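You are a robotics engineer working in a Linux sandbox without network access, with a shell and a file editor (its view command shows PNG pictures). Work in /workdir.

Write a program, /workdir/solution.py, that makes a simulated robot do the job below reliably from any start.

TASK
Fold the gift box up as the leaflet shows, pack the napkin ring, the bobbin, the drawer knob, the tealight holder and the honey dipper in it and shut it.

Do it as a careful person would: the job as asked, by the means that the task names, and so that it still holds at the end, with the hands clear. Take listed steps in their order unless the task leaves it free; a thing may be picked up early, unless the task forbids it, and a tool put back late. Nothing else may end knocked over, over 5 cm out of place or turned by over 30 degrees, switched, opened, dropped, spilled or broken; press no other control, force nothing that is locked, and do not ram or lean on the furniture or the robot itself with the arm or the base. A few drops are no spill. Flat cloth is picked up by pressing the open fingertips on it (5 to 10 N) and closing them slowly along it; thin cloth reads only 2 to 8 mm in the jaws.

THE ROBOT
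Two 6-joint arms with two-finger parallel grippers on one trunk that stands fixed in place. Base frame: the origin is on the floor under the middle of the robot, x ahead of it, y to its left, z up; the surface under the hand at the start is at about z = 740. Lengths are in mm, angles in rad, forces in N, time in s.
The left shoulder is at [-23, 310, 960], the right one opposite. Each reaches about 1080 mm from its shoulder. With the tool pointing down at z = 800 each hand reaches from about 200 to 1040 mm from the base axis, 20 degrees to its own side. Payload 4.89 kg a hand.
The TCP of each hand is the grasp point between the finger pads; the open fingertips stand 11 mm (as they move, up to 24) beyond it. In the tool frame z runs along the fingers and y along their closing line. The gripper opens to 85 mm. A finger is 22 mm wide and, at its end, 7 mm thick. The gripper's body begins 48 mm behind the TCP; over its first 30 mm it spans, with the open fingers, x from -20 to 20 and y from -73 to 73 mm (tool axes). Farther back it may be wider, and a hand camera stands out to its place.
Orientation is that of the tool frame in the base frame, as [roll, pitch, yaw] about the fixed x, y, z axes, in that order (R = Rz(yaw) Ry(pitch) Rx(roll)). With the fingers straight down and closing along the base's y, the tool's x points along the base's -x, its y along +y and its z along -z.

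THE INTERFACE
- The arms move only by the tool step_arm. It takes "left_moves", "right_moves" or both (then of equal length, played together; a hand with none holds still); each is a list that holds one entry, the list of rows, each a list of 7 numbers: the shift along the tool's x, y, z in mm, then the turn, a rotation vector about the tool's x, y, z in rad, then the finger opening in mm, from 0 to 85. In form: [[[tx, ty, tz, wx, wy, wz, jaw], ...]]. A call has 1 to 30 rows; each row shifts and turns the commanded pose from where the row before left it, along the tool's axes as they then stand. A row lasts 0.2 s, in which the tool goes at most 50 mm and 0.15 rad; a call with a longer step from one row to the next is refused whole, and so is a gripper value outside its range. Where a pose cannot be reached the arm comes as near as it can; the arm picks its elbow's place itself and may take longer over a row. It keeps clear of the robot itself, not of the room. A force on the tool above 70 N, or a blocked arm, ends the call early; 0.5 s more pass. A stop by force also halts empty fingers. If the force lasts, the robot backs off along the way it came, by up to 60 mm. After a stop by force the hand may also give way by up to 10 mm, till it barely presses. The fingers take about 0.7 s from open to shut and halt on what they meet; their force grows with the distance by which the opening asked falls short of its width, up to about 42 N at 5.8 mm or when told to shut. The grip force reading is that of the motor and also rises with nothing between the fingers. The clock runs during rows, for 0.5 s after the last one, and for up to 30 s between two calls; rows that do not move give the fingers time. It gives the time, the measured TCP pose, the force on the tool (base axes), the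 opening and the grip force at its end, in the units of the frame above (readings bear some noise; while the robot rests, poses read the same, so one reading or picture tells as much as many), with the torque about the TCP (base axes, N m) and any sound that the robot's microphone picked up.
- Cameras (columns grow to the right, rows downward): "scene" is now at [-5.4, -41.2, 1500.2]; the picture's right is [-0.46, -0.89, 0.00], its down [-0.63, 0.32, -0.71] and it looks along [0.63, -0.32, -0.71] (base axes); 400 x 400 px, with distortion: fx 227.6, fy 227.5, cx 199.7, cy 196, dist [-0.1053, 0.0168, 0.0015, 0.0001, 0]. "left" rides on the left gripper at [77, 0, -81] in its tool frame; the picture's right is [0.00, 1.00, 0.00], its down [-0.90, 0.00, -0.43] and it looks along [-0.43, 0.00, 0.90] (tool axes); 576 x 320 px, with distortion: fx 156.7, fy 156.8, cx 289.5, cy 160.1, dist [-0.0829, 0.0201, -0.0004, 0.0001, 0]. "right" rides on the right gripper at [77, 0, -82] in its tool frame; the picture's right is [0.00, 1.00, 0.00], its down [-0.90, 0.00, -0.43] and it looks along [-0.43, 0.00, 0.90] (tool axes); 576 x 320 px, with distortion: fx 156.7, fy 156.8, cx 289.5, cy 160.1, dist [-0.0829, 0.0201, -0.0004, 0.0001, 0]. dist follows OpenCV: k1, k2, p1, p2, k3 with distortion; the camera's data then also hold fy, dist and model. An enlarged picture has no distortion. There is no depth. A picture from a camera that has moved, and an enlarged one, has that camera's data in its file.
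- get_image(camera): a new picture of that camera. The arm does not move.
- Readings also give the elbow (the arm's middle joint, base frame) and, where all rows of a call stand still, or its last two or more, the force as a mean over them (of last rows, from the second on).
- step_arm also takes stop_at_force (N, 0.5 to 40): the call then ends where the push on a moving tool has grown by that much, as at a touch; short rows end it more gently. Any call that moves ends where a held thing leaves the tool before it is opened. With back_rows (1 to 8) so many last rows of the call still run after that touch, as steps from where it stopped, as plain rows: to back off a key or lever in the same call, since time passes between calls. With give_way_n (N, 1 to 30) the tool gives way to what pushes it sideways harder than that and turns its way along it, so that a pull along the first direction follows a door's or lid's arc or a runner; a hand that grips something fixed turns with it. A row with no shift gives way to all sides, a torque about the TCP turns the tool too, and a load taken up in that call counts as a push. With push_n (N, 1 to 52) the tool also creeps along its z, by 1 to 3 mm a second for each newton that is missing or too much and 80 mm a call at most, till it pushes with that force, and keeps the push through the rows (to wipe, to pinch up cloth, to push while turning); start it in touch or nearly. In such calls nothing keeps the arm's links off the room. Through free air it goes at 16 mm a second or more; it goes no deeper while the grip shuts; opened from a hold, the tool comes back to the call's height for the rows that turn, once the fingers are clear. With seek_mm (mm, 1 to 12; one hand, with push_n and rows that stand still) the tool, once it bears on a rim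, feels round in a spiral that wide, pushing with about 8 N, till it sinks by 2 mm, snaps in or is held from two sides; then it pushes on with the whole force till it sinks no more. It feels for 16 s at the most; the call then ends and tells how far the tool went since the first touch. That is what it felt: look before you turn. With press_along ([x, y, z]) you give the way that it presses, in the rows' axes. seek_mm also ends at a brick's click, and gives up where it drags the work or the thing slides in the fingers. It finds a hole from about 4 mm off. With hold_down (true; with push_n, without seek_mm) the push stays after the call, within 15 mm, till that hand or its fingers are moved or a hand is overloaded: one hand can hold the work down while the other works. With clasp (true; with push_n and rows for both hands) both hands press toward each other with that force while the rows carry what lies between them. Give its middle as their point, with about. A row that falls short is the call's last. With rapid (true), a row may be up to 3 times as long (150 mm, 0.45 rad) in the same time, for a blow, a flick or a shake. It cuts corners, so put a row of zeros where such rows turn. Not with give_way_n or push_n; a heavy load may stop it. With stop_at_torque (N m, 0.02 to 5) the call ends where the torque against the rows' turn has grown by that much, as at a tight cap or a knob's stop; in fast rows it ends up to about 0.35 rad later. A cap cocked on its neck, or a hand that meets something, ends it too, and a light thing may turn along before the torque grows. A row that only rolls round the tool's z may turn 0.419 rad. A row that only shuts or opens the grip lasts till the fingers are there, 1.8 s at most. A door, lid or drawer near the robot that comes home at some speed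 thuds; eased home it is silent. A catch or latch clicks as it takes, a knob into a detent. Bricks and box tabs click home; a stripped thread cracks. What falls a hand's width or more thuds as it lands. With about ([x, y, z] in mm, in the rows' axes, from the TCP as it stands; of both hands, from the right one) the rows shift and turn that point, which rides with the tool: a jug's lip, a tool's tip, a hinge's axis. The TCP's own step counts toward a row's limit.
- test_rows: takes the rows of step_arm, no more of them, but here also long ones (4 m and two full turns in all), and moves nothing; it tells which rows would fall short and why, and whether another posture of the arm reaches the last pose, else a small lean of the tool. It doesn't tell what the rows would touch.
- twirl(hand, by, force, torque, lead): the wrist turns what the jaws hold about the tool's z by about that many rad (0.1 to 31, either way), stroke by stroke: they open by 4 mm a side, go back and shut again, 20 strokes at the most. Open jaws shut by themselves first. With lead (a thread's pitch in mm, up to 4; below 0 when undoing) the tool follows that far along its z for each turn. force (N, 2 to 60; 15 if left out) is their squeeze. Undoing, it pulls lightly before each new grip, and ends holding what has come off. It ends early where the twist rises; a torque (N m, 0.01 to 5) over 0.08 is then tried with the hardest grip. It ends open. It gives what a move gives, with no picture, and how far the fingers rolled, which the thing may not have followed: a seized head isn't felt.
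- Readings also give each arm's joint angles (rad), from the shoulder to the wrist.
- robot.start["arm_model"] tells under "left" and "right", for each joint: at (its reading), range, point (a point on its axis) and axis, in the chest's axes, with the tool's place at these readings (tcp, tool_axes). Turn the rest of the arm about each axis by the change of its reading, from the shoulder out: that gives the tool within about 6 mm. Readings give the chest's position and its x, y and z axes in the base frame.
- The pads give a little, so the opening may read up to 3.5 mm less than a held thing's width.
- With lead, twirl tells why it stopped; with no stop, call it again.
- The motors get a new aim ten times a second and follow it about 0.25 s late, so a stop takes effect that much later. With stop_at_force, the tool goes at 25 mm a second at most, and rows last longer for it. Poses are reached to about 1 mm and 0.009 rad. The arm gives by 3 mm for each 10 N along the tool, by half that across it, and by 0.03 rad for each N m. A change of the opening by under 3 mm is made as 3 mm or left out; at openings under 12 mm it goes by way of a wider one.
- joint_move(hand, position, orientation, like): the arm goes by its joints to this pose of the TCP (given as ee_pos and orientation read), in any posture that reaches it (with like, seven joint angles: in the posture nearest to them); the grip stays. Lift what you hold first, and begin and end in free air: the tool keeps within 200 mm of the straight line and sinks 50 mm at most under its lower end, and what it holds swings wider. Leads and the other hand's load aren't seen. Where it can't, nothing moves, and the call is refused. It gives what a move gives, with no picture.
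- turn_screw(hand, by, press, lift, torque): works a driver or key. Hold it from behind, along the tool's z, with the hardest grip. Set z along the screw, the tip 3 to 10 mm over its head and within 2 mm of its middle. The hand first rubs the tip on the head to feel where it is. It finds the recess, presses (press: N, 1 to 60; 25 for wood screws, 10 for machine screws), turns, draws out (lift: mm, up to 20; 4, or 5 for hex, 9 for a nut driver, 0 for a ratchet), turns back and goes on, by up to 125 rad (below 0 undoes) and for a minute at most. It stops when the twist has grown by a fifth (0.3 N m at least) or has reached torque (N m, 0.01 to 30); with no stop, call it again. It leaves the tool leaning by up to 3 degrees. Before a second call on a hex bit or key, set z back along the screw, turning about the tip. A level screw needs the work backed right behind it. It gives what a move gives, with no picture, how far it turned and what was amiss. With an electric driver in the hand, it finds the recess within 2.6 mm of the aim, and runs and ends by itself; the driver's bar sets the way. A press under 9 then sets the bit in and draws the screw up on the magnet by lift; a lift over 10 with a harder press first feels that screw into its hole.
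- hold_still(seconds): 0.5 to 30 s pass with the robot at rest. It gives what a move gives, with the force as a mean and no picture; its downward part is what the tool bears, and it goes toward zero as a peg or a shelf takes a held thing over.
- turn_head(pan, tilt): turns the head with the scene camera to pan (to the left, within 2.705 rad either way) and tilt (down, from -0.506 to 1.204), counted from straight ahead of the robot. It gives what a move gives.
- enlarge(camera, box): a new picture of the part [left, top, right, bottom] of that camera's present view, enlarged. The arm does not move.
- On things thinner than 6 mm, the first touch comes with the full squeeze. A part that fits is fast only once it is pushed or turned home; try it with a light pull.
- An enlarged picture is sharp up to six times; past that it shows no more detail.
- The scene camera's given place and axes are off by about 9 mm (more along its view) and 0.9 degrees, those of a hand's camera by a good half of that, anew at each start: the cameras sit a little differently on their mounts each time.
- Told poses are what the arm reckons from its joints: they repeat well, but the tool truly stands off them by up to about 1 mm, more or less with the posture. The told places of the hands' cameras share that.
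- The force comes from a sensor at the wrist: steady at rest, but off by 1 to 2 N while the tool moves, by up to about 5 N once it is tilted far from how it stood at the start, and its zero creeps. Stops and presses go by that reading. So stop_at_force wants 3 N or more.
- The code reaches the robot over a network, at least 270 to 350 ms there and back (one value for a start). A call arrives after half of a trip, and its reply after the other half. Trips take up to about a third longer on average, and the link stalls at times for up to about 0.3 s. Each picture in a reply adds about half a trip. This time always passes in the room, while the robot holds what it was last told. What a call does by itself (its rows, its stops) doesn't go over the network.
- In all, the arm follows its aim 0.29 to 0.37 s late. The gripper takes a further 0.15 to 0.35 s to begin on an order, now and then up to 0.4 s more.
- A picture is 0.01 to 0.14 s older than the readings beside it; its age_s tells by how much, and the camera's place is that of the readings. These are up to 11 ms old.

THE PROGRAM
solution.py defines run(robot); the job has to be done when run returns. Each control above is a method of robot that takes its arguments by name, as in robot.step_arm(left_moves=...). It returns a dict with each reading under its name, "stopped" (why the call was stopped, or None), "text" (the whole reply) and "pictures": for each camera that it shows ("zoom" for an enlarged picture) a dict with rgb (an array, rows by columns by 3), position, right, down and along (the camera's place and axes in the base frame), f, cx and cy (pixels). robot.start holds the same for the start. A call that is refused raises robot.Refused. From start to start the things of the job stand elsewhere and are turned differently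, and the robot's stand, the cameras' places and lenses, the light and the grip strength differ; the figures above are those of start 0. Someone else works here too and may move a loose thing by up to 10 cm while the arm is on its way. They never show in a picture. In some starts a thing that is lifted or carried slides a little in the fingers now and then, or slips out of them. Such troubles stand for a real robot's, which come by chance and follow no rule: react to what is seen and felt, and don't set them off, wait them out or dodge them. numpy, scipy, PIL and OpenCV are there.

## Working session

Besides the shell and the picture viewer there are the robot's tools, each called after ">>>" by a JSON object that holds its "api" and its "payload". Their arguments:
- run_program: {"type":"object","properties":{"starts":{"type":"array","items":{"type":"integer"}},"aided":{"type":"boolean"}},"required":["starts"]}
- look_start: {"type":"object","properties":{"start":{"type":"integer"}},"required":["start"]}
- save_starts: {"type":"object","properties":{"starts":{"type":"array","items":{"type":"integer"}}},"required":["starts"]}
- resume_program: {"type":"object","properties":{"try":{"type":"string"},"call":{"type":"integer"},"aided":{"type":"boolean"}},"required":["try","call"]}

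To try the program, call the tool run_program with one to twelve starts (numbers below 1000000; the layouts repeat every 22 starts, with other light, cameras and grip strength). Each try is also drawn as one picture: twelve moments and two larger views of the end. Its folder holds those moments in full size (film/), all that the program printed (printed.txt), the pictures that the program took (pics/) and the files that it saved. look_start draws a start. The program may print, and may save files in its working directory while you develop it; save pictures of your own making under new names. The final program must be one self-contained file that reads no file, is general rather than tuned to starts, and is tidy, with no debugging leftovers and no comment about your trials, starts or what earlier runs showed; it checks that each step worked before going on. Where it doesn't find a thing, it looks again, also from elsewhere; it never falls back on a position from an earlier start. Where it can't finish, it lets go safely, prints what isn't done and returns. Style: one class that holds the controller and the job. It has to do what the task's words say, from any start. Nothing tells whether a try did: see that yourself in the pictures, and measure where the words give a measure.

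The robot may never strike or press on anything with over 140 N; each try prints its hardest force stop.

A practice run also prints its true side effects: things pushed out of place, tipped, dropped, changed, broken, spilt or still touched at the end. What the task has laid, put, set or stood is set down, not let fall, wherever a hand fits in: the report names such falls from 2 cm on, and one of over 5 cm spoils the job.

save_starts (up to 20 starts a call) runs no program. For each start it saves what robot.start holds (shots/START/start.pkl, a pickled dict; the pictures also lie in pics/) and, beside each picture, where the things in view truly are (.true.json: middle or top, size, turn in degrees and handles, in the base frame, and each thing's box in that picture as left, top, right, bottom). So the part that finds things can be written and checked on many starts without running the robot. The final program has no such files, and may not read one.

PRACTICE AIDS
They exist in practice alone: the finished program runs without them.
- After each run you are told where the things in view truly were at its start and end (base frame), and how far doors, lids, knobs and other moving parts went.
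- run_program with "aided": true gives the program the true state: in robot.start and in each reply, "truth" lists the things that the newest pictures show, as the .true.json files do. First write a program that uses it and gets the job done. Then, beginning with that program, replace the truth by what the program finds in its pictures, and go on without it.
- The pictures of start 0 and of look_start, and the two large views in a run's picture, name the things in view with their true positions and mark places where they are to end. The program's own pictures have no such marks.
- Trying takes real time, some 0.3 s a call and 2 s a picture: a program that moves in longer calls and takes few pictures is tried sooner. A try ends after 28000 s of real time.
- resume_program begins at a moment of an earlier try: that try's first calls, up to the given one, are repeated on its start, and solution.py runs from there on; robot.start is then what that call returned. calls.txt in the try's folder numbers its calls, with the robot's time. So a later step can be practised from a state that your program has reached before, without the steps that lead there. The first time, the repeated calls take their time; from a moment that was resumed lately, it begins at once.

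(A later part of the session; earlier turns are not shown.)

```bash
cd /workdir; ls; ls src my; wc -l src/*.py; cat src/a_head.py
```

```text
__pycache__
log.txt
my
pics
runs
shots
solution.py
src
start0
my:
072_start1.png
072_start3.png
L.pkl
S.pkl
a.png
avg.npy
b.png
coll.py
dry.py
dry2.py
ds.py
e1.py
e10.py
e11.py
e12.py
e13.py
e14.py
e2.py
e3.py
e4.py
e5.py
e6.py
e7.py
e8.py
e9.py
f1.txt
f2.txt
feas.py
fitc.py
geom.py
hand0.png
hand1.png
hand2.png
hand3.png
j.py
lg.sh
lib.py
log.txt
map0.png
map1.png
maps.py
mk.sh
mont.py
p1.py
p2.py
p3.py
p4.py
p5.py
p6.py
p7.py
scene0.png
scene1.png
sh.sh
sheet.py
show.sh
sum.sh
t.py
t1.py
t10.py
t11.py
t12.py
t13.py
t14.py
t15.py
t16.py
t17.py
t18.py
t19.py
t2.py
t5.py
t6.py
t7.py
t8.py
t9.py
vv.py
z.py

src:
a_head.py
a_see.py
b_motion.py
c_eyes.py
c_fold.py
d_move.py
dev.py
e_job.py
ed.py
go.sh
mk.sh
mock.py
old
x25.py
x26.py
x27.py
   315 src/a_head.py
   247 src/a_see.py
   323 src/b_motion.py
   213 src/c_eyes.py
   280 src/c_fold.py
   287 src/d_move.py
    73 src/dev.py
    91 src/e_job.py
     4 src/ed.py
    28 src/mock.py
     6 src/x25.py
    25 src/x26.py
    18 src/x27.py
  1910 total
"""Folds a mailer box from its flat blank, packs five wooden things in it and shuts it.

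Lengths are in mm. The box's frame has its origin under the middle of the base, x toward the right
side (away from the robot), y toward the lid and z up. A pose is (TCP, tool axes, opening).
"""
import functools
import itertools
import re

import cv2
import numpy as np
from scipy.optimize import linear_sum_assignment
from scipy.spatial.transform import Rotation

HANDS = ("left", "right")
OTHER = {"left": "right", "right": "left"}
SIDE = {"left": -1, "right": 1}
X, Y, UP = np.eye(3)
JOINT_LOW = np.array([-2.967, -1.658, 0.035, -1.152, 0.3, -3.054])
JOINT_HIGH = np.array([2.967, 1.955, 2.862, 4.765, 2.85, 3.054])
TIP = 23.8      # from the TCP to the end of the shut fingers
CARD = 3.0
CAMERA, SIGHT = np.array([77, 0, -81]), np.array([-0.1, 0, 0.995])    # a hand's camera and the middle of its clear view
FRAMING = {"left": [60, 0, 516, 253], "right": [60, 0, 516, 253], "scene": [20, 20, 380, 380]}
# The views of the flat blank for each hand: where along it, from how far, which way, and the way of the picture's width.
SURVEY = ((90, 400, (0, 0, -1), (0, 1, 0)), (-120, 330, (0, 0, -1), (0, -1, 0)), (100, 230, (0.5, 0, -1), (0, -1, 0)))


def mirrored(outline):
    return [(-x, y) for x, y in outline]


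def symmetric(half):
    return half + mirrored(half)[::-1]


# The blank: for each panel its parent, a point of its crease, the way it lies from there, and its outline.
FRONT_EAR = [(100.2, -98), (100.2, -158.3), (132.6, -158.3), (142.7, -139), (142.7, -98)]
BACK_EAR = [(100.2, 98), (100.2, 154), (132.6, 154), (142.7, 134.5), (142.7, 98)]
WALL = [(96.5, -98), (144.6, -98), (144.6, 98), (96.5, 98)]
WING = [(92, 156), (107, 162.5), (121, 177), (132.2, 199.5), (132.2, 321.5), (92, 336.5)]
PANELS = {
    "base": (None, (0, 101.7), (0, -1), symmetric([(96.5, -101.7), (96.5, 101.7)])),
    "right side": ("base", (96.5, 0), (1, 0), WALL),
    "left side": ("base", (-96.5, 0), (-1, 0), mirrored(WALL)),
    "right front ear": ("right side", (120, -98), (0, -1), FRONT_EAR),
    "left front ear": ("left side", (-120, -98), (0, -1), mirrored(FRONT_EAR)),
    "right back ear": ("right side", (120, 98), (0, 1), BACK_EAR),
    "left back ear": ("left side", (-120, 98), (0, 1), mirrored(BACK_EAR)),
    "front wall": ("base", (0, -101.7), (0, -1), symmetric([(96.5, -101.7), (96.5, -149.5)])),
    "wall top": ("front wall", (0, -149.5), (0, -1), symmetric([(93.5, -149.5), (93.5, -156.2)])),
    "inner wall": ("wall top", (0, -156.2), (0, -1), symmetric([(93.5, -156.2), (91.4, -202.8)])),
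    "back wall": ("base", (0, 101.7), (0, 1), symmetric([(96.5, 101.7), (96.5, 149.6)])),
    "lid": ("back wall", (0, 149.6), (0, 1), symmetric([(92, 149.6), (92, 342.6)])),
    "right lid wing": ("lid", (92, 250), (1, 0), WING),
    "left lid wing": ("lid", (-92, 250), (-1, 0), mirrored(WING)),
    "lid flap": ("lid", (0, 342.6), (0, 1), symmetric([(87, 342.6), (76.5, 383)])),
}
# The folds in their order: how far each is bent, for how many seconds, and the least angle at which it has to come to rest.
FOLDS = {"right side": (176, 10, 82), "left side": (176, 10, 82), "right front ear": (145, 0, 55), "left front ear": (145, 0, 55),
         "right back ear": (162, 0, 55), "left back ear": (162, 0, 55), "front wall": (140, 4, 82), "back wall": (94, 3, 27),
         "right lid wing": (180, 1, 90), "lid flap": (135, 0, 52), "left lid wing": (180, 1, 90)}
# The things to pack, in that order: length, width, brightness and warmth of colour, and the place for each in the box.
THINGS = {"honey dipper": (123, 23, 310, 0.19), "tealight holder": (55, 55, 350, 0.18), "napkin ring": (44, 44, 235, 0.26),
          "bobbin": (33, 33, 450, 0.11), "drawer knob": (34, 34, 215, 0.12)}
SLOTS = {"honey dipper": (0, 64), "tealight holder": (-42, 10), "napkin ring": (42, 12), "bobbin": (-28, -46), "drawer knob": (36, -44)}
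# Pivots along the blank, each with the point of its right edge to push on while that is flat and once it is raised.
SWINGS = {286: ((142.7, -120), (102, -75)), 360: ((144.6, -60), (102, -60)), -100: ((132.2, 300), (97, 300))}
# Where the holding hand may press, by the part of the box.
BASE_SPOTS = list(itertools.product((-50, -20, 20, 50), (-70, -25, 25, 70)))
REAR_SPOTS = list(itertools.product((-40, 0, 40), (20, 50, 75)))
FRONT_SPOTS = list(itertools.product((-40, 0, 40), (-45, -15)))
LID_SPOTS = list(itertools.product((-50, -20, 20, 50), (185, 225, 265, 305)))


class Trouble(Exception):
    """A step could not be done."""


class Astray(Trouble):
    """The box does not seem to be where it was."""


def unit(v):
    v = np.asarray(v, float)
    return v / np.linalg.norm(v, axis=-1, keepdims=True)


def sin(degrees):
    return np.sin(np.radians(degrees))


def cos(degrees):
    return np.cos(np.radians(degrees))


def level(heading):
    return np.array([cos(heading), sin(heading), 0])


def heading_of(v):
    return np.degrees(np.arctan2(v[1], v[0]))


def wrapped(degrees):
    return (degrees + 180) % 360 - 180


def turn(axis, degrees):
    return Rotation.from_rotvec(np.asarray(axis, float) * np.radians(degrees)).as_matrix()


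def tool_axes(z, x=None, y=None):
    """Tool axes with the fingers along z, and x or y as near as can be to the one given."""
    z = unit(z)
    x = unit(np.cross(y, z)) if x is None else unit(x - z * (x @ z))
    return np.column_stack([x, np.cross(z, x), z])


def leaning(heading, tilt, spin=0):
    """Tool axes for a hand that leans toward a heading; at spin 0 its camera is on top."""
    toward = level(heading)
    return tool_axes(-cos(tilt) * UP - sin(tilt) * toward, x=sin(tilt) * UP - cos(tilt) * toward) @ turn(UP, spin)


def tip_length(jaw):
    return np.interp(jaw, [0, 20, 40, 60, 72, 85], [TIP, 24.1, 22.7, 18.9, 15.5, 10.8])


def touching(point, axes, way=-UP):
    """The pose in which the shut fingers' foremost edge, seen along way, is at the point."""
    corner = axes @ (np.clip(5 * way @ axes, -1, 1) * [11, 7, 0] + [0, 0, TIP])
    return point - corner, axes, 0


def contact(pose):
    """Where shut fingers in this pose touch a level face."""
    return 2 * pose[0] - touching(pose[0], pose[1])[0]


def shifted(pose, shift):
    return (pose[0] + shift, *pose[1:])


def hover(pose, height=75):
    """The pose lifted until the fingertips are that high over the table."""
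    place, axes, jaw = pose
    tip = place[2] + tip_length(jaw) * axes[2, 2] - 11 * abs(axes[2, 0]) - (7 + jaw / 2) * abs(axes[2, 1])
    return shifted(pose, max(0, height - tip) * UP)


def with_lid(pose, angle):
    """A pose over the flat lid, moved along with the point under it as the lid rises by that angle."""
    return shifted(pose, max(0, contact(pose)[1] - 101.7) * (sin(angle) * UP + (cos(angle) - 1) * Y))


def crease_of(name, folds=None, along=0):
    """A point of a panel's crease, the way the panel lies when unfolded and the way it folds to."""
    parent, point, way, _ = PANELS[name]
    rotation, shift = panel_frames(folds or {})[parent]
    point = np.array([*point + along * np.abs(way[::-1]), CARD / 2])
    return rotation @ point + shift, rotation @ [*way, 0], rotation @ UP


def pushing(crease, radius, angles, axes):
    """Poses in which shut fingers bear on a panel's outer face as it stands at these angles."""
    point, out, up = crease
    normals = [cos(a) * up - sin(a) * out for a in angles]
    return [touching(point + radius * (cos(a) * out + sin(a) * up) - CARD / 2 * normal, axes, normal)
            for a, normal in zip(angles, normals)]


def beside(crease, axes, far, high):
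    """The pose of upright shut fingers whose inner lower edge is so far out from a crease and so high."""
    return crease[0] + crease[1] * (far + 11) + UP * (high + TIP), axes, 0


def astride(crease, way, far, high, lean, jaw):
    """The pose in which the outer fingertip is so far out from the front wall's crease and so high."""
    point, out, _ = crease
    across, along = UP * sin(lean) - out * cos(lean), -out * sin(lean) - UP * cos(lean)
    return point + out * far + UP * high + across * jaw / 2 - along * tip_length(jaw), tool_axes(along, y=way * across), jaw


def nipping(crease, way, inside, high, lean):
    """The pose in which the outer finger holds the front wall upright and the inner fingertip is at that place."""
    jaw = (inside + 1) / cos(lean) if lean > 0 else (inside + 1) * cos(lean) + (high - 48.5) * sin(lean)
    return astride(crease, way, jaw * cos(lean) - inside, high - jaw * sin(lean), lean, jaw)


def rolled(crease, way, angle):
    """The nipping pose in which the inner wall is rolled over by that angle."""
    inside, high = 6.7 + 36 * sin(angle) - 1.5 * cos(angle), 48.5 + 36 * cos(angle) + 1.5 * sin(angle)
    return nipping(crease, way, inside, high, np.interp(angle, [70, 150], [40, -10]))


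def between(start, poses, step):
    """The poses with others between them, so that no row is longer than step."""
    path = []
    for pose in poses:
        twist = Rotation.from_matrix(start[1].T @ pose[1]).as_rotvec()
        rows = max(1, int(np.ceil(max(np.linalg.norm(pose[0] - start[0]) / step, np.linalg.norm(twist) / 0.14))))
        for k in np.arange(1, rows + 1) / rows:
            path.append((start[0] + k * (pose[0] - start[0]), start[1] @ Rotation.from_rotvec(k * twist).as_matrix(), pose[2]))
        start = pose
    return path


def panel_frames(folds):
    """For each panel the turn and shift that take it from the flat blank to its place in the box's frame."""
    frames = {None: (np.eye(3), np.zeros(3))}
    for name, (parent, crease, way, _) in PANELS.items():
        rotation, shift = frames[parent]
        own = turn([way[1], -way[0], 0], folds.get(name, 0))
        crease = np.array([*crease, CARD / 2])
        frames[name] = rotation @ own, shift + rotation @ (crease - own @ crease)
    return frames


def outline_of(name, frames, height=CARD / 2):
    rotation, shift = frames[name]
    return np.array([(x, y, height) for x, y in PANELS[name][3]]) @ rotation.T + shift


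def shoulder(hand):
    return np.array([60.0, -420.0 * SIDE[hand], 960.0])


def joints_for(hand, poses):
    """Joint angles with the elbow up for each pose; NaN where it is out of reach."""
    side = SIDE[hand]
    place, axes = np.array([p[0] for p in poses]), np.array([p[1] for p in poses])
    along = axes[:, :, 2]
    wrist = place - 242 * along - shoulder(hand)
    with np.errstate(invalid="ignore"):
        pan = np.arctan2(wrist[:, 1], wrist[:, 0]) - np.arcsin(134 * side / np.hypot(wrist[:, 0], wrist[:, 1]))
        out = np.outer(np.cos(pan), X) + np.outer(np.sin(pan), Y)
        across = np.cross(UP, out)
        link = unit(np.cross(along, across))
        far, high = ((wrist - 100 * link) * out).sum(1), (wrist - 100 * link)[:, 2]
        elbow = np.arccos((far ** 2 + high ** 2 - 425 ** 2 - 392 ** 2) / (2 * 425 * 392))
    lift = np.arctan2(far, high) - np.arctan2(392 * np.sin(elbow), 425 + 392 * np.cos(elbow))
    pitch = (lift + elbow + np.arctan2(link[:, 2], (link * out).sum(1)) + 1.3) % (2 * np.pi) - 1.3
    yaw = np.arccos(np.clip(side * (along * across).sum(1), -1, 1))
    roll = side * np.arctan2((link * axes[:, :, 1]).sum(1), -(link * axes[:, :, 0]).sum(1))
    return np.column_stack([side * pan, lift, elbow, pitch, yaw, roll])


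RADII = np.array([60, 50, 55, 38, 40, 40, 40, 40, 27, 24, 19, 16, 16, 11, 11], float)
SLACK = np.repeat([10, -8], [5, 10])    # added to the radii against a moving panel, which may swing wider than planned
FINGERS = 13    # where the fingers begin among an arm's capsules


def arm_shape(hand, q, jaw=0):
    """TCP, tool axes and the ends of the capsules that enclose the arm, for each row of joint angles."""
    side, q = SIDE[hand], np.atleast_2d(q)[:, :, None]
    out = np.cos(side * q[:, 0]) * X + np.sin(side * q[:, 0]) * Y
    across = side * np.cross(UP, out)
    upper, fore = (np.sin(a) * out + np.cos(a) * UP for a in (q[:, 1], q[:, 1] + q[:, 2]))
    pitch = q[:, 3] - q[:, 1] - q[:, 2]
    link = np.cos(pitch) * out + np.sin(pitch) * UP
    z = np.cos(q[:, 4]) * across + np.sin(q[:, 4]) * (np.sin(pitch) * out - np.cos(pitch) * UP)
    x = side * np.cross(link, z) * np.sin(q[:, 5]) - link * np.cos(q[:, 5])
    y = np.cross(z, x)
    root = shoulder(hand) + 138 * across
    elbow = root - 131 * across + 425 * upper
    first = elbow + 392 * fore
    second = first + 127 * across
    wrist = second + 100 * link
    tcp = wrist + 242 * z
    half, tip = np.reshape(jaw, (-1, 1)) / 2, np.reshape(tip_length(jaw), (-1, 1))

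    def at(a, b, c):
        return tcp + a * x + b * y + c * z
    ends = [(root - 100 * across, root + 20 * across), (root, root + 400 * upper),
            (elbow + 20 * across, elbow + 140 * across), (elbow, first), (first - 20 * across, second),
            (second - 10 * link, wrist + 10 * link), (wrist - 20 * z, wrist + 100 * z),
            (at(0, 0, -142), at(0, 0, -88)), (at(45, 0, -108), at(81, 0, -99)),
            (at(-38, -12, -106), at(-38, 12, -106)), (at(0, -47, -66), at(0, 47, -66))]
    ends += [(at(0, k * (half + 14), tip - 47), at(0, k * (48 + half / 4), -62)) for k in (-1, 1)]
    ends += [(at(0, k * (half + 1), tip - 10), at(0, k * (half + 6), tip - 40)) for k in (-1, 1)]
    return tcp, np.stack([x, y, z], -1), np.array(ends).transpose(2, 0, 1, 3)


def gaps(ends, radii, others, other_radii):
    """Least gap between two sets of capsules, (..., n, 2, 3) and (..., m, 2, 3)."""
    a, b = ends[..., :, None, :, :], others[..., None, :, :, :]
    u, v, w = a[..., 1, :] - a[..., 0, :], b[..., 1, :] - b[..., 0, :], a[..., 0, :] - b[..., 0, :]
    uu, vv, uv, uw, vw = (np.einsum("...i,...i", p, q) for p, q in ((u, u), (v, v), (u, v), (u, w), (v, w)))
    s = np.clip((uv * vw - uw * vv) / (uu * vv - uv * uv + 1e-3), 0, 1)
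    t = np.clip((uv * s + vw) / (vv + 1e-6), 0, 1)
    s = np.clip((uv * t - uw) / (uu + 1e-6), 0, 1)
    apart = np.linalg.norm(w + u * s[..., None] - v * t[..., None], axis=-1)
    return (apart - radii[:, None] - other_radii).min((-1, -2))




def joint_course(hand, stops):
    """Joint angles, row by row, through joint-space stops, easing in and out of each leg."""
    rows = []
    for a, b in zip(stops, stops[1:]):
        tcp, axes, _ = arm_shape(hand, np.linspace(a, b, 9))
        twist = Rotation.from_matrix(axes[:-1].transpose(0, 2, 1) @ axes[1:]).magnitude().max()
        span = 8 * max(np.linalg.norm(np.diff(tcp, axis=0), axis=1).max() / 100, twist / 0.42)
        count = int(np.ceil(max(1.25 * span, np.sqrt(4 * span), 1)))
        speed = np.minimum(1, 5 * np.minimum(np.arange(count) + 0.5, np.arange(count)[::-1] + 0.5) / count)
        rows += list(a + np.outer(np.cumsum(speed) / speed.sum(), b - a))
    return np.array(rows)


LOOKING = [leaning(*angles) for angles in itertools.product(range(0, 360, 30), (0, 15, 30, 45, 60), range(0, 360, 45))]
HOLDING = [leaning(*angles) for angles in itertools.product(range(0, 360, 20), (25, 35, 45), (0, 35, -35, 90, -90, 180))]
```

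```bash
cd /workdir; cat src/c_fold.py
```

```text
    # ----- folding -----

    def prise(self, hand, crease, width, axes, push):
        """Lifts a flat panel by friction on its edge, so that it stays a little way up; returns its crease as felt."""
        point, out, _ = crease
        at = functools.partial(beside, crease, axes)
        self.stroke(hand, (40, at(width + 7, 12)), (8, at(width + 7, 3)))
        on_table = self.overhang(point + width * out) < -5 and self.stroke(hand, (1.5, at(width + 7, -7)), stop_at_force=3)
        floor = self.pose(hand)[0][2] - TIP - point[2] - 1.2 if on_table else -0.8
        self.S('floor %.1f' % floor)
        for _ in range(4):
            short = push / 3
            self.stroke(hand, (10, at(width + 6, floor)), (4, at(width - short, floor)))
            short += np.clip((push - self.force(hand) @ out) / 1.7, -5, 8)
            self.stroke(hand, (3, at(width - short, floor)))
            self.S('push')
            error = (self.pose(hand)[0] - crease[0]) @ out - 9 - width
            crease, short = (crease[0] + error * out, out, UP), short + error
            at = functools.partial(beside, crease, axes)
            self.stroke(hand, (20, *[at((width - short) * cos(a), floor + (width - 0.7 * short) * sin(a))
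                                     for a in (4, 10, 17, 25, 34, 45)]))
            self.S('t45')
            lifted = self.force(hand) @ out > 0.25 * push
            self.stroke(hand, (12, at(0.75 * width, 0.6 * width), at(width + 4, 0.3 * width), at(width + 4, 1)))
            self.S('rest')
            if lifted:
                return crease
        raise Trouble("a panel could not be lifted off the table")

    def overhang(self, point):
        """How far a place stands out over the table's front edge."""
        normal, offset = self.edge
        return offset - normal @ (self.origin + self.axes @ point)

    def fold_panel(self, name, top, dwell):
        """Raises a side, a wing or the flap and folds it over to the angle top, from where it springs back."""
        width, push, spots = (48.1, 23, BASE_SPOTS) if "side" in name else (40.3, 28, LID_SPOTS)
        radius, sweeps = width - 11, [{**self.lid_held_flat(), name: angle} for angle in (self.folds[name], 90, 140)]
        creases = [crease_of(name, along=along) for along in (0, -35, 35)]
        hanging = [crease for crease in creases if self.overhang(crease[0] + width * crease[1]) > 22]
        if hanging:
            def from_below(option):
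                crease, axes = option
                start = touching(crease[0] + crease[1] * (width + 16) - 14 * UP, axes, UP - crease[1])
                return [self.clear_of(start), start, *pushing(crease, radius, (60, top - 15), axes)]
            options = [(crease, leaning(heading_of(crease[1]) + swing, 35, spin))
                       for crease, swing, spin in itertools.product(hanging, (0, 30, -30), (180, 0, 90, -90))]
            hand, (crease, axes) = self.set_up(from_below, options, spots, 45, sweeps)
            start = from_below((crease, axes))[1]
            legs = [(35, start), (10, shifted(start, -24 * crease[1])), (8, *pushing(crease, radius, range(0, 90, 11), axes))]
        else:
            def from_above(option):
                start = beside(*option, width + 7, 0)
                return [self.clear_of(start), start, *pushing(option[0], radius, (90, top), option[1])]
            options = [(crease, tool_axes(-UP, x=way * crease[1])) for crease in creases for way in (1, -1)]
            hand, (crease, axes) = self.set_up(from_above, options, spots, 48, sweeps)
            if self.folds[name] < 12:
                crease = self.prise(hand, crease, width, axes, push)
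            at = functools.partial(beside, crease, axes)
            legs = [(30, at(width + 4, 1)), (6, *[at(width * cos(a) - 5, width * (sin(a) - 0.3)) for a in (19, 28, 37, 46, 55)]),
                    (8, at(0.3 * width, 0.85 * radius))]
        self.stroke(hand, *legs, (8, *pushing(crease, radius, [*range(90, top, 11), top], axes)))
        self.S('top')
        if dwell:
            self.call("hold_still", seconds=dwell)
        back = pushing(crease, radius, range(top - 20, 50, -20), axes)
        self.stroke(hand, (16, *back), (30, hover(back[-1], 90)))
        self.S('back')
        self.inspect({name: 0.53 * top, **{ear: -42 for ear in PANELS if PANELS[ear][0] == name}}, crease_of(name)[0][1])

    def press_base(self):
        """Brings the base back to the table when it has stayed rocked up."""
        options = list(itertools.product(range(0, 360, 30), (0, 15, 30), (0, 90, -90, 180)))
        ends = [touching(np.array([0, 20, 12]), leaning(*angles)) for angles in options]
        hand, index = self.choose([[hover(end, 190), end] for end in ends], [tilt / 5 for _, tilt, _ in options])
        self.travel({hand: hover(ends[index], 190), OTHER[hand]: self.resting(OTHER[hand])})
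        self.stroke(hand, (30, hover(ends[index], 85)))
        self.lower(hand, ends[index])
        self.S('base pressed')
        self.stroke(hand, (30, hover(ends[index], 190)))

    def fold_ear(self, name, top):
        """Leans the side out so that its ear swings clear of the card below, creases the ear and sets the side square."""
        point, out, _ = crease_of(name)
        corner, inward = np.sign(point) * [96.5, 98, 0], -np.sign(point) * X
        first = int(min(self.folds[name], 0)) - 20

        def swung(option, angle):
            normal = cos(angle) * inward - sin(angle) * out
            lean, high = np.interp(angle, [0, 100, 150], [12, 20, 0]), np.interp(angle, [0, 120], [8, 18])
            slant = turn(Y, -option[1] * np.interp(angle, [100, 150], [1, 0.5]))
            axes = slant @ tool_axes(sin(lean) * normal - cos(lean) * UP, x=option[0] * inward)
            return pushing((corner + high * UP, out, inward), 42, [angle], axes)[0]

        def poses(option):
            axes = turn(Y, -option[1] / 2) @ tool_axes(-UP, x=option[0] * inward)
            inside = touching(corner - 70 * out + 22 * inward + 30 * UP + option[1] / 8 * X, axes, -inward)
            return [hover(inside), inside, *[swung(option, a) for a in (first, 45, 90, 130, top)]]
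        spots = [(x, -np.sign(point[1]) * y) for x in (-40, 0, 40) for y in (0, 35, 70)]
        options = list(itertools.product((1, -1), (0, 12, 22)))    # which way round, and the slant toward the robot
        hand, way = self.set_up(poses, options, spots, 35, [{}, {name: 90}, {name: 140}], lambda option: option[1] / 2.5)
        inside, outside = poses(way)[1:3]
        self.stroke(hand, (30, inside), (7, shifted(inside, -26 * inward)), (20, inside), (45, hover(inside), hover(outside)),
                    (12, outside), (14, *[swung(way, a) for a in (*range(first + 15, top, 18), top)]))
        self.S('top')
        back = [swung(way, a) for a in np.linspace(top - 20, 0.55 * top - 25, 4)]
        away = touching(corner - 28 * out - 20 * inward + 34 * UP, inside[1], inward)
        self.stroke(hand, (20, *back), (45, hover(back[-1]), hover(away)), (35, away), (7, shifted(away, 20.5 * inward)),
                    (20, away), (45, hover(away)))
        self.S('off')
        self.inspect({name: 0.55 * top, PANELS[name][0]: 90}, 0)

    def fold_front_wall(self):
        """Stands the front wall up, rolls its inner wall down over the ears and clicks its tabs home."""
        crease, flat = crease_of("front wall"), self.folds["wall top"] < 25

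        def poses(option):
            axes = tool_axes(-UP, x=option[0] * Y)
            raising = [beside(crease, axes, *place) for place in ((108, 75), (108, 0), (0, 85), (-40, 35), (50, 115))]
            rolling = [astride(crease, option[1], *place, 40, 85) for place in ((52, 80), (48, 30), (34, 23))]
            turning = between(raising[-1], rolling[:1], 100)[2::3]
            return (raising + turning) * flat + rolling + [rolled(crease, option[1], 70), nipping(crease, option[1], 11, 18, -19)]
        hand, (first, way) = self.set_up(poses, list(itertools.product((1, -1), repeat=2)), REAR_SPOTS, 42)
        if flat:
            crease = self.raise_front_wall(hand, crease, tool_axes(-UP, x=first * Y))
        if crease and self.roll_inner_wall(hand, crease, way):
            self.folds.update({"front wall": 90, "wall top": 90, "inner wall": 90, "right front ear": 90, "left front ear": 90})
        self.inspect({"front wall": self.folds["front wall"]}, 0)

    def raise_front_wall(self, hand, crease, axes):
        """Lifts the front wall by the inner wall's edge, stands it up and bends its top over; returns its crease as felt if that worked."""
        point, out, _ = crease
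        if self.folds["front wall"] < 20:
            point = self.prise(hand, (point + 50 * out, out, UP), 51, axes, 21)[0] - 50 * out
        at = functools.partial(beside, (point, out), axes)
        by_edge = [at(95 * cos(a), 95 * sin(a) - np.interp(a, [5, 30, 60], [9, 10, 14])) for a in (5, 8, 11, *range(15, 56, 5))]
        by_face = [at(radius * cos(a), radius * sin(a)) for a, radius in ((58, 85), (68, 86), (78, 87), (88, 88))]
        self.stroke(hand, (8, *by_edge), (10, *by_face)); self.S('up')
        self.stroke(hand, (5, *[at(2 - 41 * sin(a), 47.8 + 41 * cos(a)) for a in (15, 30, 45, 60, 73, 85)])); self.S('over')
        for back in (3.5, 7, 1):    # the ears must lie flat against the wall, or the inner wall lands on them
            self.stroke(hand, (2, at(back - 41, 51.4))); self.S('back')
            down = [at(back - 22 - radius * sin(a), 47.8 + radius * cos(a)) for a, radius in ((95, 20), (110, 21), (125, 22), (140, 23))]
            self.stroke(hand, (3, *down), stop_at_force=26)
            bent = self.pose(hand)[0][2] < 45 + TIP
            if bent:
                self.S('down')
                self.call("hold_still", seconds=4)
                break
            self.S('stopped')
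        self.stroke(hand, (14, at(-40, 50), at(-20, 70), at(10, 90), at(50, 115))); self.S('off')
        self.folds.update({"front wall": 52, "wall top": 57 if bent else 24, "inner wall": 28})
        return (point - out, out, UP) if bent else None

    def roll_inner_wall(self, hand, crease, way):
        """Takes the front wall between the fingers and rolls the inner wall down; returns whether its tabs clicked home."""
        at, nip = functools.partial(astride, crease, way), functools.partial(nipping, crease, way)
        clicks = self.clicks
        self.stroke(hand, (25, at(52, 80, 40, 85), at(48, 30, 40, 85)),
                    (8, *[at(*place, 40, 85) for place in ((34, 23), (24, 26), (12, 33), (1, 38))]),
                    (4, at(1, 42, 40, 72), at(1, 42, 40, 60), at(1, 40, 40, 55)))
        self.S('on')
        self.stroke(hand, (4, *[rolled(crease, way, a) for a in range(70, 151, 8)]))
        self.S('rolled')
        self.call("hold_still", seconds=2)
        nips = [nip(inside, 18, -15) for inside in (22, 18, 14, 11)]
        self.stroke(hand, (4, *nips, *[(*nips[-1][:2], 0)] * 3)); self.S('nipped')
        for high, lean in itertools.product((22.5, 22.5, 18, 18), (-4, -19)):    # rocking walks the tabs over the base into their slots
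            if self.clicks - clicks < 2:
                self.stroke(hand, (1.5, *[(*nip(7.5, high + 0.15 * lean, lean)[:2], 0)] * 2)); self.S('rock %d' % lean)
        wide = (*nip(8, 20, 0)[:2], 30)
        if self.clicks == clicks:
            self.stroke(hand, (5, *[rolled(crease, way, a) for a in range(150, 69, -16)], at(1, 42, 40, 85)),
                        (12, at(24, 26, 40, 85), at(48, 30, 40, 85), at(52, 80, 40, 85)))
            self.folds["inner wall"] = 50
            return False
        top = touching(crease[0] + [0, 4.2, 48.5], wide[1])
        self.stroke(hand, (4, *[(*self.aimed(hand)[:2], 30)] * 3, wide)); self.S('open')
        self.stroke(hand, (25, hover(wide, 66), *[hover(top, 66)] * 4), (8, shifted(top, 4 * UP)), (2, shifted(top, -11 * UP)))
        self.S('pressed')
        self.stroke(hand, (15, hover(top, 90)))
        self.S('off')
        return True

    def raise_lid(self, top, dwell):
        """Takes the lid by a wing and stands it up, which creases the back wall, and eases it back to where it rests."""
        def pinch(option, angle, jaw, back=0):
            name, way, along, slant, swivel = option
            side, begun = np.sign(PANELS[name][1][0]), min(1, abs(angle - first) / 35)
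            bent = self.folds["lid"] + begun * (6 - self.folds["lid"])
            rotation, shift = panel_frames({name: max(self.folds[name], 45), "back wall": angle - bent, "lid": bent})[name]
            axes = rotation @ turn(UP, side * (slant + swivel * begun)) @ tool_axes(-side * X, y=way * UP)
            return rotation @ [side * 117, along, CARD / 2] + shift - (8 + back) * axes[:, 2], axes, jaw

        def poses(option):
            return [pinch(option, first, wide, 60), *[pinch(option, a, 30) for a in np.linspace(first, top, 6)], pinch(option, 46, wide, 60)]
        first, flat = self.folds["back wall"] + self.folds["lid"], self.folds["left lid wing"] < 60
        wide = 80 if flat else 30
        wings = [name for name in ("right lid wing", "left lid wing")
                 if self.folds[name] > 60 or first > 10 or self.overhang(crease_of(name)[0] + 40 * crease_of(name)[1]) > 28]
        options = list(itertools.product(wings, (1, -1), (225, 285), (-10, 0, 15, 30, 45), (0, 28)))
        sweeps = [{}] + [{"back wall": 0.85 * angle, "lid": 0.15 * angle} for angle in np.linspace(40, top + 10, 7)]
        hand, option = self.set_up(poses, options, FRONT_SPOTS, 25, sweeps, lambda option: abs(option[3]) / 15 + option[4] / 6)
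        self.S('option %s' % (option,))
        at = functools.partial(pinch, option)
        self.stroke(hand, (20, *[at(first, jaw, -0.3 * min(jaw, 60) * flat) for jaw in np.linspace(wide, 0, 7)], at(first, 0))); self.S('pinched')
        self.stroke(hand, (30, *[at(a, 0) for a in (first + 4, *np.arange(first + 10, top - 6, 8), top - 6, top)])); self.S('up!')
        self.call("hold_still", seconds=dwell)
        self.stroke(hand, (30, *[at(a, 0) for a in range(top - 8, 45, -8)], at(46, wide), at(46, wide), at(46, wide, 60))); self.S('off')
        self.folds[option[0]] = max(self.folds[option[0]], 22)
        self.inspect({"back wall": 33}, 100)

    def shut_lid(self):
        """One hand brings the lid over and backs the box; the other tucks the flap in and presses the lid home."""
        def behind(option, angle, radius):
            spin, swing = option
            tilt, steep = np.interp(angle, [60, 130], [45, 30]), max(angle, 45)
            across = upward(180 - tilt)
            axes = turn(across, swing) @ leaning(90, tilt, spin)
            point = crease_of("back wall")[0] + 47.9 * upward(min(angle, 90)) + 193 * upward(angle) + 1.5 * upward(angle - 90)
            thick = 7 * np.clip(0.5 + 3 * across @ upward(steep + 90), 0, 1)
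            return point - (193 - radius) * upward(steep) - (40 + thick) * across - tip_length(80) * axes[:, 2], axes, 80

        def upward(angle):
            return cos(angle) * Y + sin(angle) * UP

        def tucking(axes, lid, angle, further=0):
            return shifted(pushing(crease_of("lid flap", {"back wall": 90, "lid": lid}), 100 - lid, [angle], axes)[0], further * Y)

        def backing(axes):
            return touching(np.array([0, -104, 40]), axes, Y)

        def pressing(axes, y, z):
            return touching(np.array([0, y, z]), axes)
        self.let_go()
        backs = list(itertools.product((90, -90), (0, 20, -20, 35, -35)))
        fronts = [turn(Y, swing) @ leaning(270, 30, spin) for spin, swing in itertools.product((0, 180), (0, 20, -20, 35, -35))]
        back_ways = [[shifted(behind(option, 24, 165), 60 * Y + 90 * UP), shifted(behind(option, 24, 165), 60 * Y),
                      *[behind(option, *step) for step in ((24, 165), (60, 165), (105, 165), (108, 65), (164, 69))]] for option in backs]
        front_ways = [[hover(backing(axes), 90), backing(axes), tucking(axes, 70, 50), pressing(axes, -75, 50)] for axes in fronts]
        scores = []
        for hand in HANDS:
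            for a, b in itertools.product(self.workable(hand, back_ways), self.workable(OTHER[hand], front_ways)):
                room = min(a[2], b[2], gaps(a[1][:, None], RADII, b[1][None], RADII).min())
                swing = abs(backs[a[0]][1]) + 100 * abs(fronts[b[0]][0, 2])
                scores += [(min(room, 24) - 0.2 * swing - a[3] - b[3], hand, a[0], b[0])] * int(room > 0)
        if not scores:
            raise Trouble("the two hands find no room to shut the lid")
        _, hand, back, front = max(scores)
        self.S('shut %s' % ((hand, backs[back], front, max(scores)[0]),))
        self.travel({hand: back_ways[back][0], OTHER[hand]: front_ways[front][0]})
        self.check_place()
        other, axes, at = OTHER[hand], fronts[front], functools.partial(behind, backs[back])
        self.stroke(other, (30, backing(axes)))
        self.stroke(hand, (25, *back_ways[back][1:3], *[at(a, 165) for a in range(33, 106, 9)]),
                    (14, *[at(*step) for step in ((108, 65), (117, 65), (126, 65), (135, 66), (145, 67), (155, 68), (161, 69))]))
        self.folds.update({"back wall": 84, "lid": 60})
        before = shifted(tucking(axes, 70, 50), 5 * UP - 40 * Y)
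        self.stroke(other, (20, shifted(backing(axes), -35 * Y), before))
        for further in (7, 10, 13):    # the box and both hands give a little as the flap is pushed in
            self.stroke(hand, (6, at(161, 69)))
            self.S('over')
            self.stroke(other, (20, tucking(axes, 70, 50)), (6, *[tucking(axes, 70, a, further * (a - 50) / 56) for a in (65, 80, 92, 100, 106)]))
            self.S('tucked')
            lids = (72, 74, 76, 78, 79, 80, 80)
            self.play({hand: [at(93 + lid, 69) for lid in lids], other: [tucking(axes, lid, 106, further) for lid in lids]})
            self.S('in')
            self.stroke(other, (8, shifted(self.aimed(other), -28 * Y)), (25, pressing(axes, -130, 105), pressing(axes, -72, 105)))
            self.S('left')
            self.stroke(other, (5, pressing(axes, -72, 49)), stop_at_force=18)
            self.S('home')
            if contact(self.pose(other))[2] < 53.5:
                break
            self.stroke(other, (20, pressing(axes, -72, 135), before))
        else:
            raise Trouble("the flap does not go in behind the front wall")
        self.play({h: between(self.aimed(h), [shifted(self.aimed(h), 60 * UP)], 12) for h in HANDS})
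        self.S('up')
        self.folds.update({"back wall": 88, "lid flap": 86})
        self.inspect({"lid": 92}, 0, X - 0.8 * UP)
```

```bash
cd /workdir; cat src/e_job.py; cat src/dev.py; cat src/x27.py; cat src/go.sh
```

```text
    # ----- the job -----

    def find_all(self):
        self.survey()
        return True

    def fold(self, name):
        """Makes one of the folds, unless it is made; returns whether the panel stands as it should."""
        top, dwell, least = FOLDS[name]
        angle = self.slope if name == "back wall" else lambda: self.folds[name]
        if angle() < least:
            if self.settled is None or self.shift_from(self.settled) > 25:
                self.place_blank()
            self.clear_way()
            if name == "front wall":
                self.fold_front_wall()
            elif name == "back wall":
                self.raise_lid(top, dwell)
            elif "ear" in name:
                self.fold_ear(name, top)
            else:
                self.fold_panel(name, top, dwell)
        return angle() >= least

    def shut(self):
        """Shuts the box once all the things are seen in it; returns whether it is shut."""
        if self.folds["lid"] < 30:
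            view = self.peer()
            for name in THINGS:
                if name not in self.things or self.refind(name, [view]) == np.inf:
                    self.find_things([name])
            if not all([self.pack(name) for name in THINGS]):
                return False
            self.inspect()
            if not self.fold("back wall"):
                return False
        if self.folds["back wall"] + self.folds["lid"] < 174:
            self.clear_way()
            self.shut_lid()
        return self.folds["back wall"] + self.folds["lid"] >= 174

    def release(self):
        """Sets down what a hand holds, opens the fingers that are on the card and lifts both hands off the box."""
        for hand in HANDS:
            self.resync(hand)
            if self.is_holding(hand):
                self.stroke(hand, (5, shifted(self.aimed(hand), (20 - self.pose(hand)[0][2]) * UP)), stop_at_force=4)
            if self.reading[hand + "_opening"] > 1.5:
                self.play({hand: [(*self.aimed(hand)[:2], min(85, self.reading[hand + "_opening"] + 45))] * 5})
        self.let_go()

    def achieve(self, step, panel=None):
        """Repeats a step until it has worked; after trouble it lets go and looks at the box and the panel afresh."""
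        trouble = None
        for tries in range(7):
            try:
                if trouble:
                    self.release()
                if trouble and self.edge:
                    before = self.corners()
                    self.inspect({panel: self.folds[panel]} if panel else {}, crease_of(panel)[0][1] if panel else 0)
                    self.trusting = isinstance(trouble, Astray) and self.shift_from(before) < 4
                    if tries in (2, 4) and not self.trusting:
                        self.place_blank()
                trouble, self.whim = None, 2.5 * tries
                if step():
                    return True
                self.S('NOT YET')
            except (Trouble, ValueError, self.robot.Refused) as error:
                trouble = error
                print(f"Trying again: {error}.")
        return False

    def steps(self):
        """What has to be done, in its order: a description, the step, and the panel that it moves."""
        steps = [("find the blank and the things", self.find_all, None)]
        steps += [(f"fold the {name}", functools.partial(self.fold, name), name) for name in (*FOLDS, "back wall")]
        steps += [(f"pack the {name}", functools.partial(self.pack, name), None) for name in THINGS]
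        return steps + [("shut the lid", self.shut, "lid")]

    def run(self):
        steps = self.steps()
        while steps and self.achieve(*steps[0][1:]):
            steps.pop(0)
        try:
            self.release()
            self.travel({hand: self.resting(hand) for hand in HANDS})
        except (Trouble, self.robot.Refused) as error:
            print(f"The hands stay where they are: {error}.")
        print("Not done: " + "; ".join(step[0] for step in steps) if steps else "The box is folded, packed and shut.")
import builtins, pickle, time, traceback, os
np.set_printoptions(precision=1,suppress=True,linewidth=220,legacy='1.25')
_LOG=open('log.txt','w')
def log(*a): builtins.print(*a,file=_LOG,flush=True)
SHORT={n:''.join(w[0] for w in n.split()).upper() if ' ' in n else n for n in PANELS}
SHORT.update({'lid flap':'flap','right lid wing':'RW','left lid wing':'LW'})
PIV={'left side':(-96.5,0),'right side':(96.5,0),'back wall':(0,101.7),'front wall':(0,-101.7),'lid':(0,149.6),'lid flap':(0,342.6),'left lid wing':(-92,246.5),'right lid wing':(92,246.5),'wall top':(0,-149.5),'inner wall':(0,-156.2)}
STATE=('origin','axes','folds','aim','holder','mounts','edge','top','clutter','things','clicks','true','settled','rocked')
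CHEAT=False; TAB=True
class Dev(GiftBoxJob):
    ncall=0; note=0; nview=0
    def __init__(s,robot):
        s.truth={}; s.true={}; s.tp=None; s.shown={}; super().__init__(robot); s.take(robot.start)
    def take(s,r):
        T={t['name']:t for t in r.get('truth') or []}; s.truth.update(T)
        for t in T.values():
            if 'now' in t: s.true[t['name'][9:]]=t['now']
        if 'gift box' in T:
            g=T['gift box']; F=panel_frames(s.true); P=[(0,0)]; Q=[g['centre'][:2]]
            for n,p in PIV.items():
                if 'gift box '+n in T: R,t=F[n]; P.append((R@[*p,1.5]+t)[:2]); Q.append(T['gift box '+n]['pivot'][:2])
            P=np.array(P,float);Q=np.array(Q,float); a=g['yaw']
            if len(P)>=4:
                p=P-P.mean(0);q=Q-Q.mean(0); a=np.degrees(np.arctan2((p[:,0]*q[:,1]-p[:,1]*q[:,0]).sum(),(p*q).sum()))
            B=turn(UP,a); s.tp=np.r_[Q.mean(0)-B[:2,:2]@P.mean(0),740],a,g['tilt']
    def call(s,control,**a):
        r=super().call(control,**a); s.take(r); s.ncall+=1
        ex=[l[:300] for l in r['text'].split('\n') if l and not l.startswith(('left_','right_','chest','head','time_s','left joints','right joints'))]
        ex=[l for l in ex if 'the force on the tool changed' not in l or 'heard' in l]
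        ex=[l for l in ex if not l.startswith('stops so far')]
        if ex and control in('step_arm','hold_still'): log('   !',r.get('time_s'),*ex)
        return r
    def look(s,camera):
        v=super().look(camera); v['id']=s.ncall
        pickle.dump({'view':{**v,'rgb':v['rgb'].round().astype('u1'),'clear':np.packbits(v['clear'])},'true':dict(s.true),'tp':s.tp,'truth':dict(s.truth),**{k:getattr(s,k) for k in ('origin','axes','folds','mounts','things')}},open('v%03d.pkl'%s.ncall,'wb'))
        return v
    def off(s):
        return 'd%s %.1f'%(((s.tp[0]-s.origin)@s.axes)[:2],wrapped(s.tp[1]-heading_of(s.axes[:,0])))+(' tilt%d'%s.tp[2] if s.tp[2] else '') if s.tp else ''
    def S(s,tag):
        if tag.endswith('!'): s.call('get_image',camera='scene')
        o=['%-8s'%tag,'#%d'%s.ncall,s.reading['time_s']]
        for h in HANDS:
            if h==s.holder: o+=['hold%.0f'%s.force(h)[2]]
            elif s.pose(h)[0][2]<260: o+=[h[0].upper(),s.pose(h)[0],'F',s.force(h).round().astype(int),'j%.0f'%s.reading[h+'_opening']]
        o+=[s.off(),' '.join('%s=%.0f'%(SHORT[k],v) for k,v in s.true.items() if abs(v-s.shown.get(k,0))>1.5)]
        if s.true.get('wall top',0)+s.true.get('inner wall',0)>130 and TAB:
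            R,t=panel_frames(s.true)['inner wall']
            if not s.true.get('right lid wing',0)>20: o+=['tab',(R@[0,-204.9,1.5]+t)[1:]+[101.7,0]]
        s.shown.update({k:v for k,v in s.true.items() if abs(v-s.shown.get(k,0))>1.5})
        log(*o)
    def fit_box(s,views,loose=(),calibrate=False):
        ok=super().fit_box(views,loose,calibrate)
        log('   fit',[v['id'] for v in views],'ok' if ok else 'FAILED',*s.note[:2],s.off(),*['%s %.0f(%.0f)+-%.1f'%(SHORT[n],s.folds[n],s.true.get(n,-999),d) for n,d in zip(loose,s.note[2])],'|',*['%s %.0f(%.0f)'%(SHORT[n],s.folds[n],v) for n,v in s.true.items() if abs(v-s.folds[n])>4 and n not in loose])
        return ok
    def plan(s,*a,**k):
        t=time.process_time(); r=super().plan(*a,**k)
        d='keep'
        if r[2]:
            z=r[2][1][:,2]; d='spot %s az %.0f tilt %.0f'%(contact(r[2])[:2],heading_of(-z)%360,np.degrees(np.arccos(-z[2])))
        log('plan',r[0],r[1],d,'room %.0f'%s.note,'cpu %.1f'%(time.process_time()-t)); return r
    def find_things(s,names,views=()):
        super().find_things(names,views); log('   found',*[(n[:6],(s.things[n][0]-s.truth[n]['centre'])[:2]) for n in names if n in s.truth])
    def inspect(s,guesses=(),*a):
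        super().inspect(guesses,*a)
        bad={n:v for n,v in s.true.items() if abs(v-s.folds[n])>10 and n in guesses}
        if bad: log('   WRONG',{n:(round(s.folds[n]),v) for n,v in bad.items()})
    def mark(s,label):
        log('== %s  #%d t=%.0f cpu=%.0f'%(label,s.ncall,s.reading['time_s'],time.process_time()))
        pickle.dump({k:getattr(s,k) for k in STATE}|{'top':None if s.top is None else np.packbits(s.top),'clutter':None if s.top is None else s.clutter.clip(-300,300).astype('i2')},open('s%03d.pkl'%s.ncall,'wb'))
    def restore(s,blob):
        import base64,zlib
        s.__dict__.update(pickle.loads(zlib.decompress(base64.b64decode(blob)))); s.shown=dict(s.true)
        if s.top is not None: s.top=np.unpackbits(s.top)[:s.clutter.size].reshape(s.clutter.shape)>0; s.clutter=s.clutter.astype('f4')
def print(*a): log('PRINT',*a); builtins.print(*a)
def run(robot):
    extra='left_ee_pos' not in robot.start
    if extra: robot.start=robot.hold_still(seconds=0.5)
    s=Dev(robot)
    global FROM
    if FROM: _,n,FROM,blob=min(BLOBS,key=lambda b:abs(b[0]-robot.start['time_s'])); s.restore(blob); s.ncall=n+extra
    if FROM and s.settled is None: s.settled=s.corners()
    def marked(label,f):
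        def g(): s.mark(label); return f()
        return g
    all_=[(d.replace('fold the ','').replace('pack the ','').replace(' the lid','').replace('find the blank and the things','survey'),f,p) for d,f,p in s.steps()]
    L=[a[0] for a in all_]; alias={'front':'front wall'}
    part=[(l,marked(l,f),p) for l,f,p in all_[L.index(alias.get(FROM,FROM)) if FROM else 0:L.index(alias.get(UNTIL,UNTIL))+1 if UNTIL else None]]
    s.steps=lambda: list(part)
    try:
        s.run(); s.mark('end'); s.call('get_image',camera='scene'); s.shown={}; s.S('final')
    except BaseException: log(traceback.format_exc())
#!/bin/bash
# go.sh xfile [run,run.. label] [until]: builds solution.py; with runs+label it resumes from that mark
cd /workdir/src
python3 - "$@" <<'PY'
import sys,re,zlib,base64
a=sys.argv[1:]+[None]*4
x,runs,label,until=a[:4]
o='FROM=None;UNTIL=%r\n'%(until or None)
if runs and runs!='-':
    o='FROM=%r;UNTIL=%r;BLOBS=[]\n'%(label,until or None)
    for run in runs.split(','):
        run,*at=run.split('#')
        m=[l for l in open('/workdir/runs/%s/log.txt'%run) if l.startswith('== ') and ('  #%s '%at[0] in l if at else l.startswith('== %s  '%label))][-1]
        n=int(re.search(r'#(\d+)',m)[1]); t=int(re.search(r't=(\d+)',m)[1])
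        o+='BLOBS.append((%d,%d,%r,%r))\n'%(t,n,m[3:].split('  ')[0],base64.b64encode(zlib.compress(open('/workdir/runs/%s/s%03d.pkl'%(run,n),'rb').read())))
        print('resume',run,'call',n,'t',t)
open('/tmp/opt.py','w').write(o)
PY
./mk.sh /tmp/opt.py $1
```

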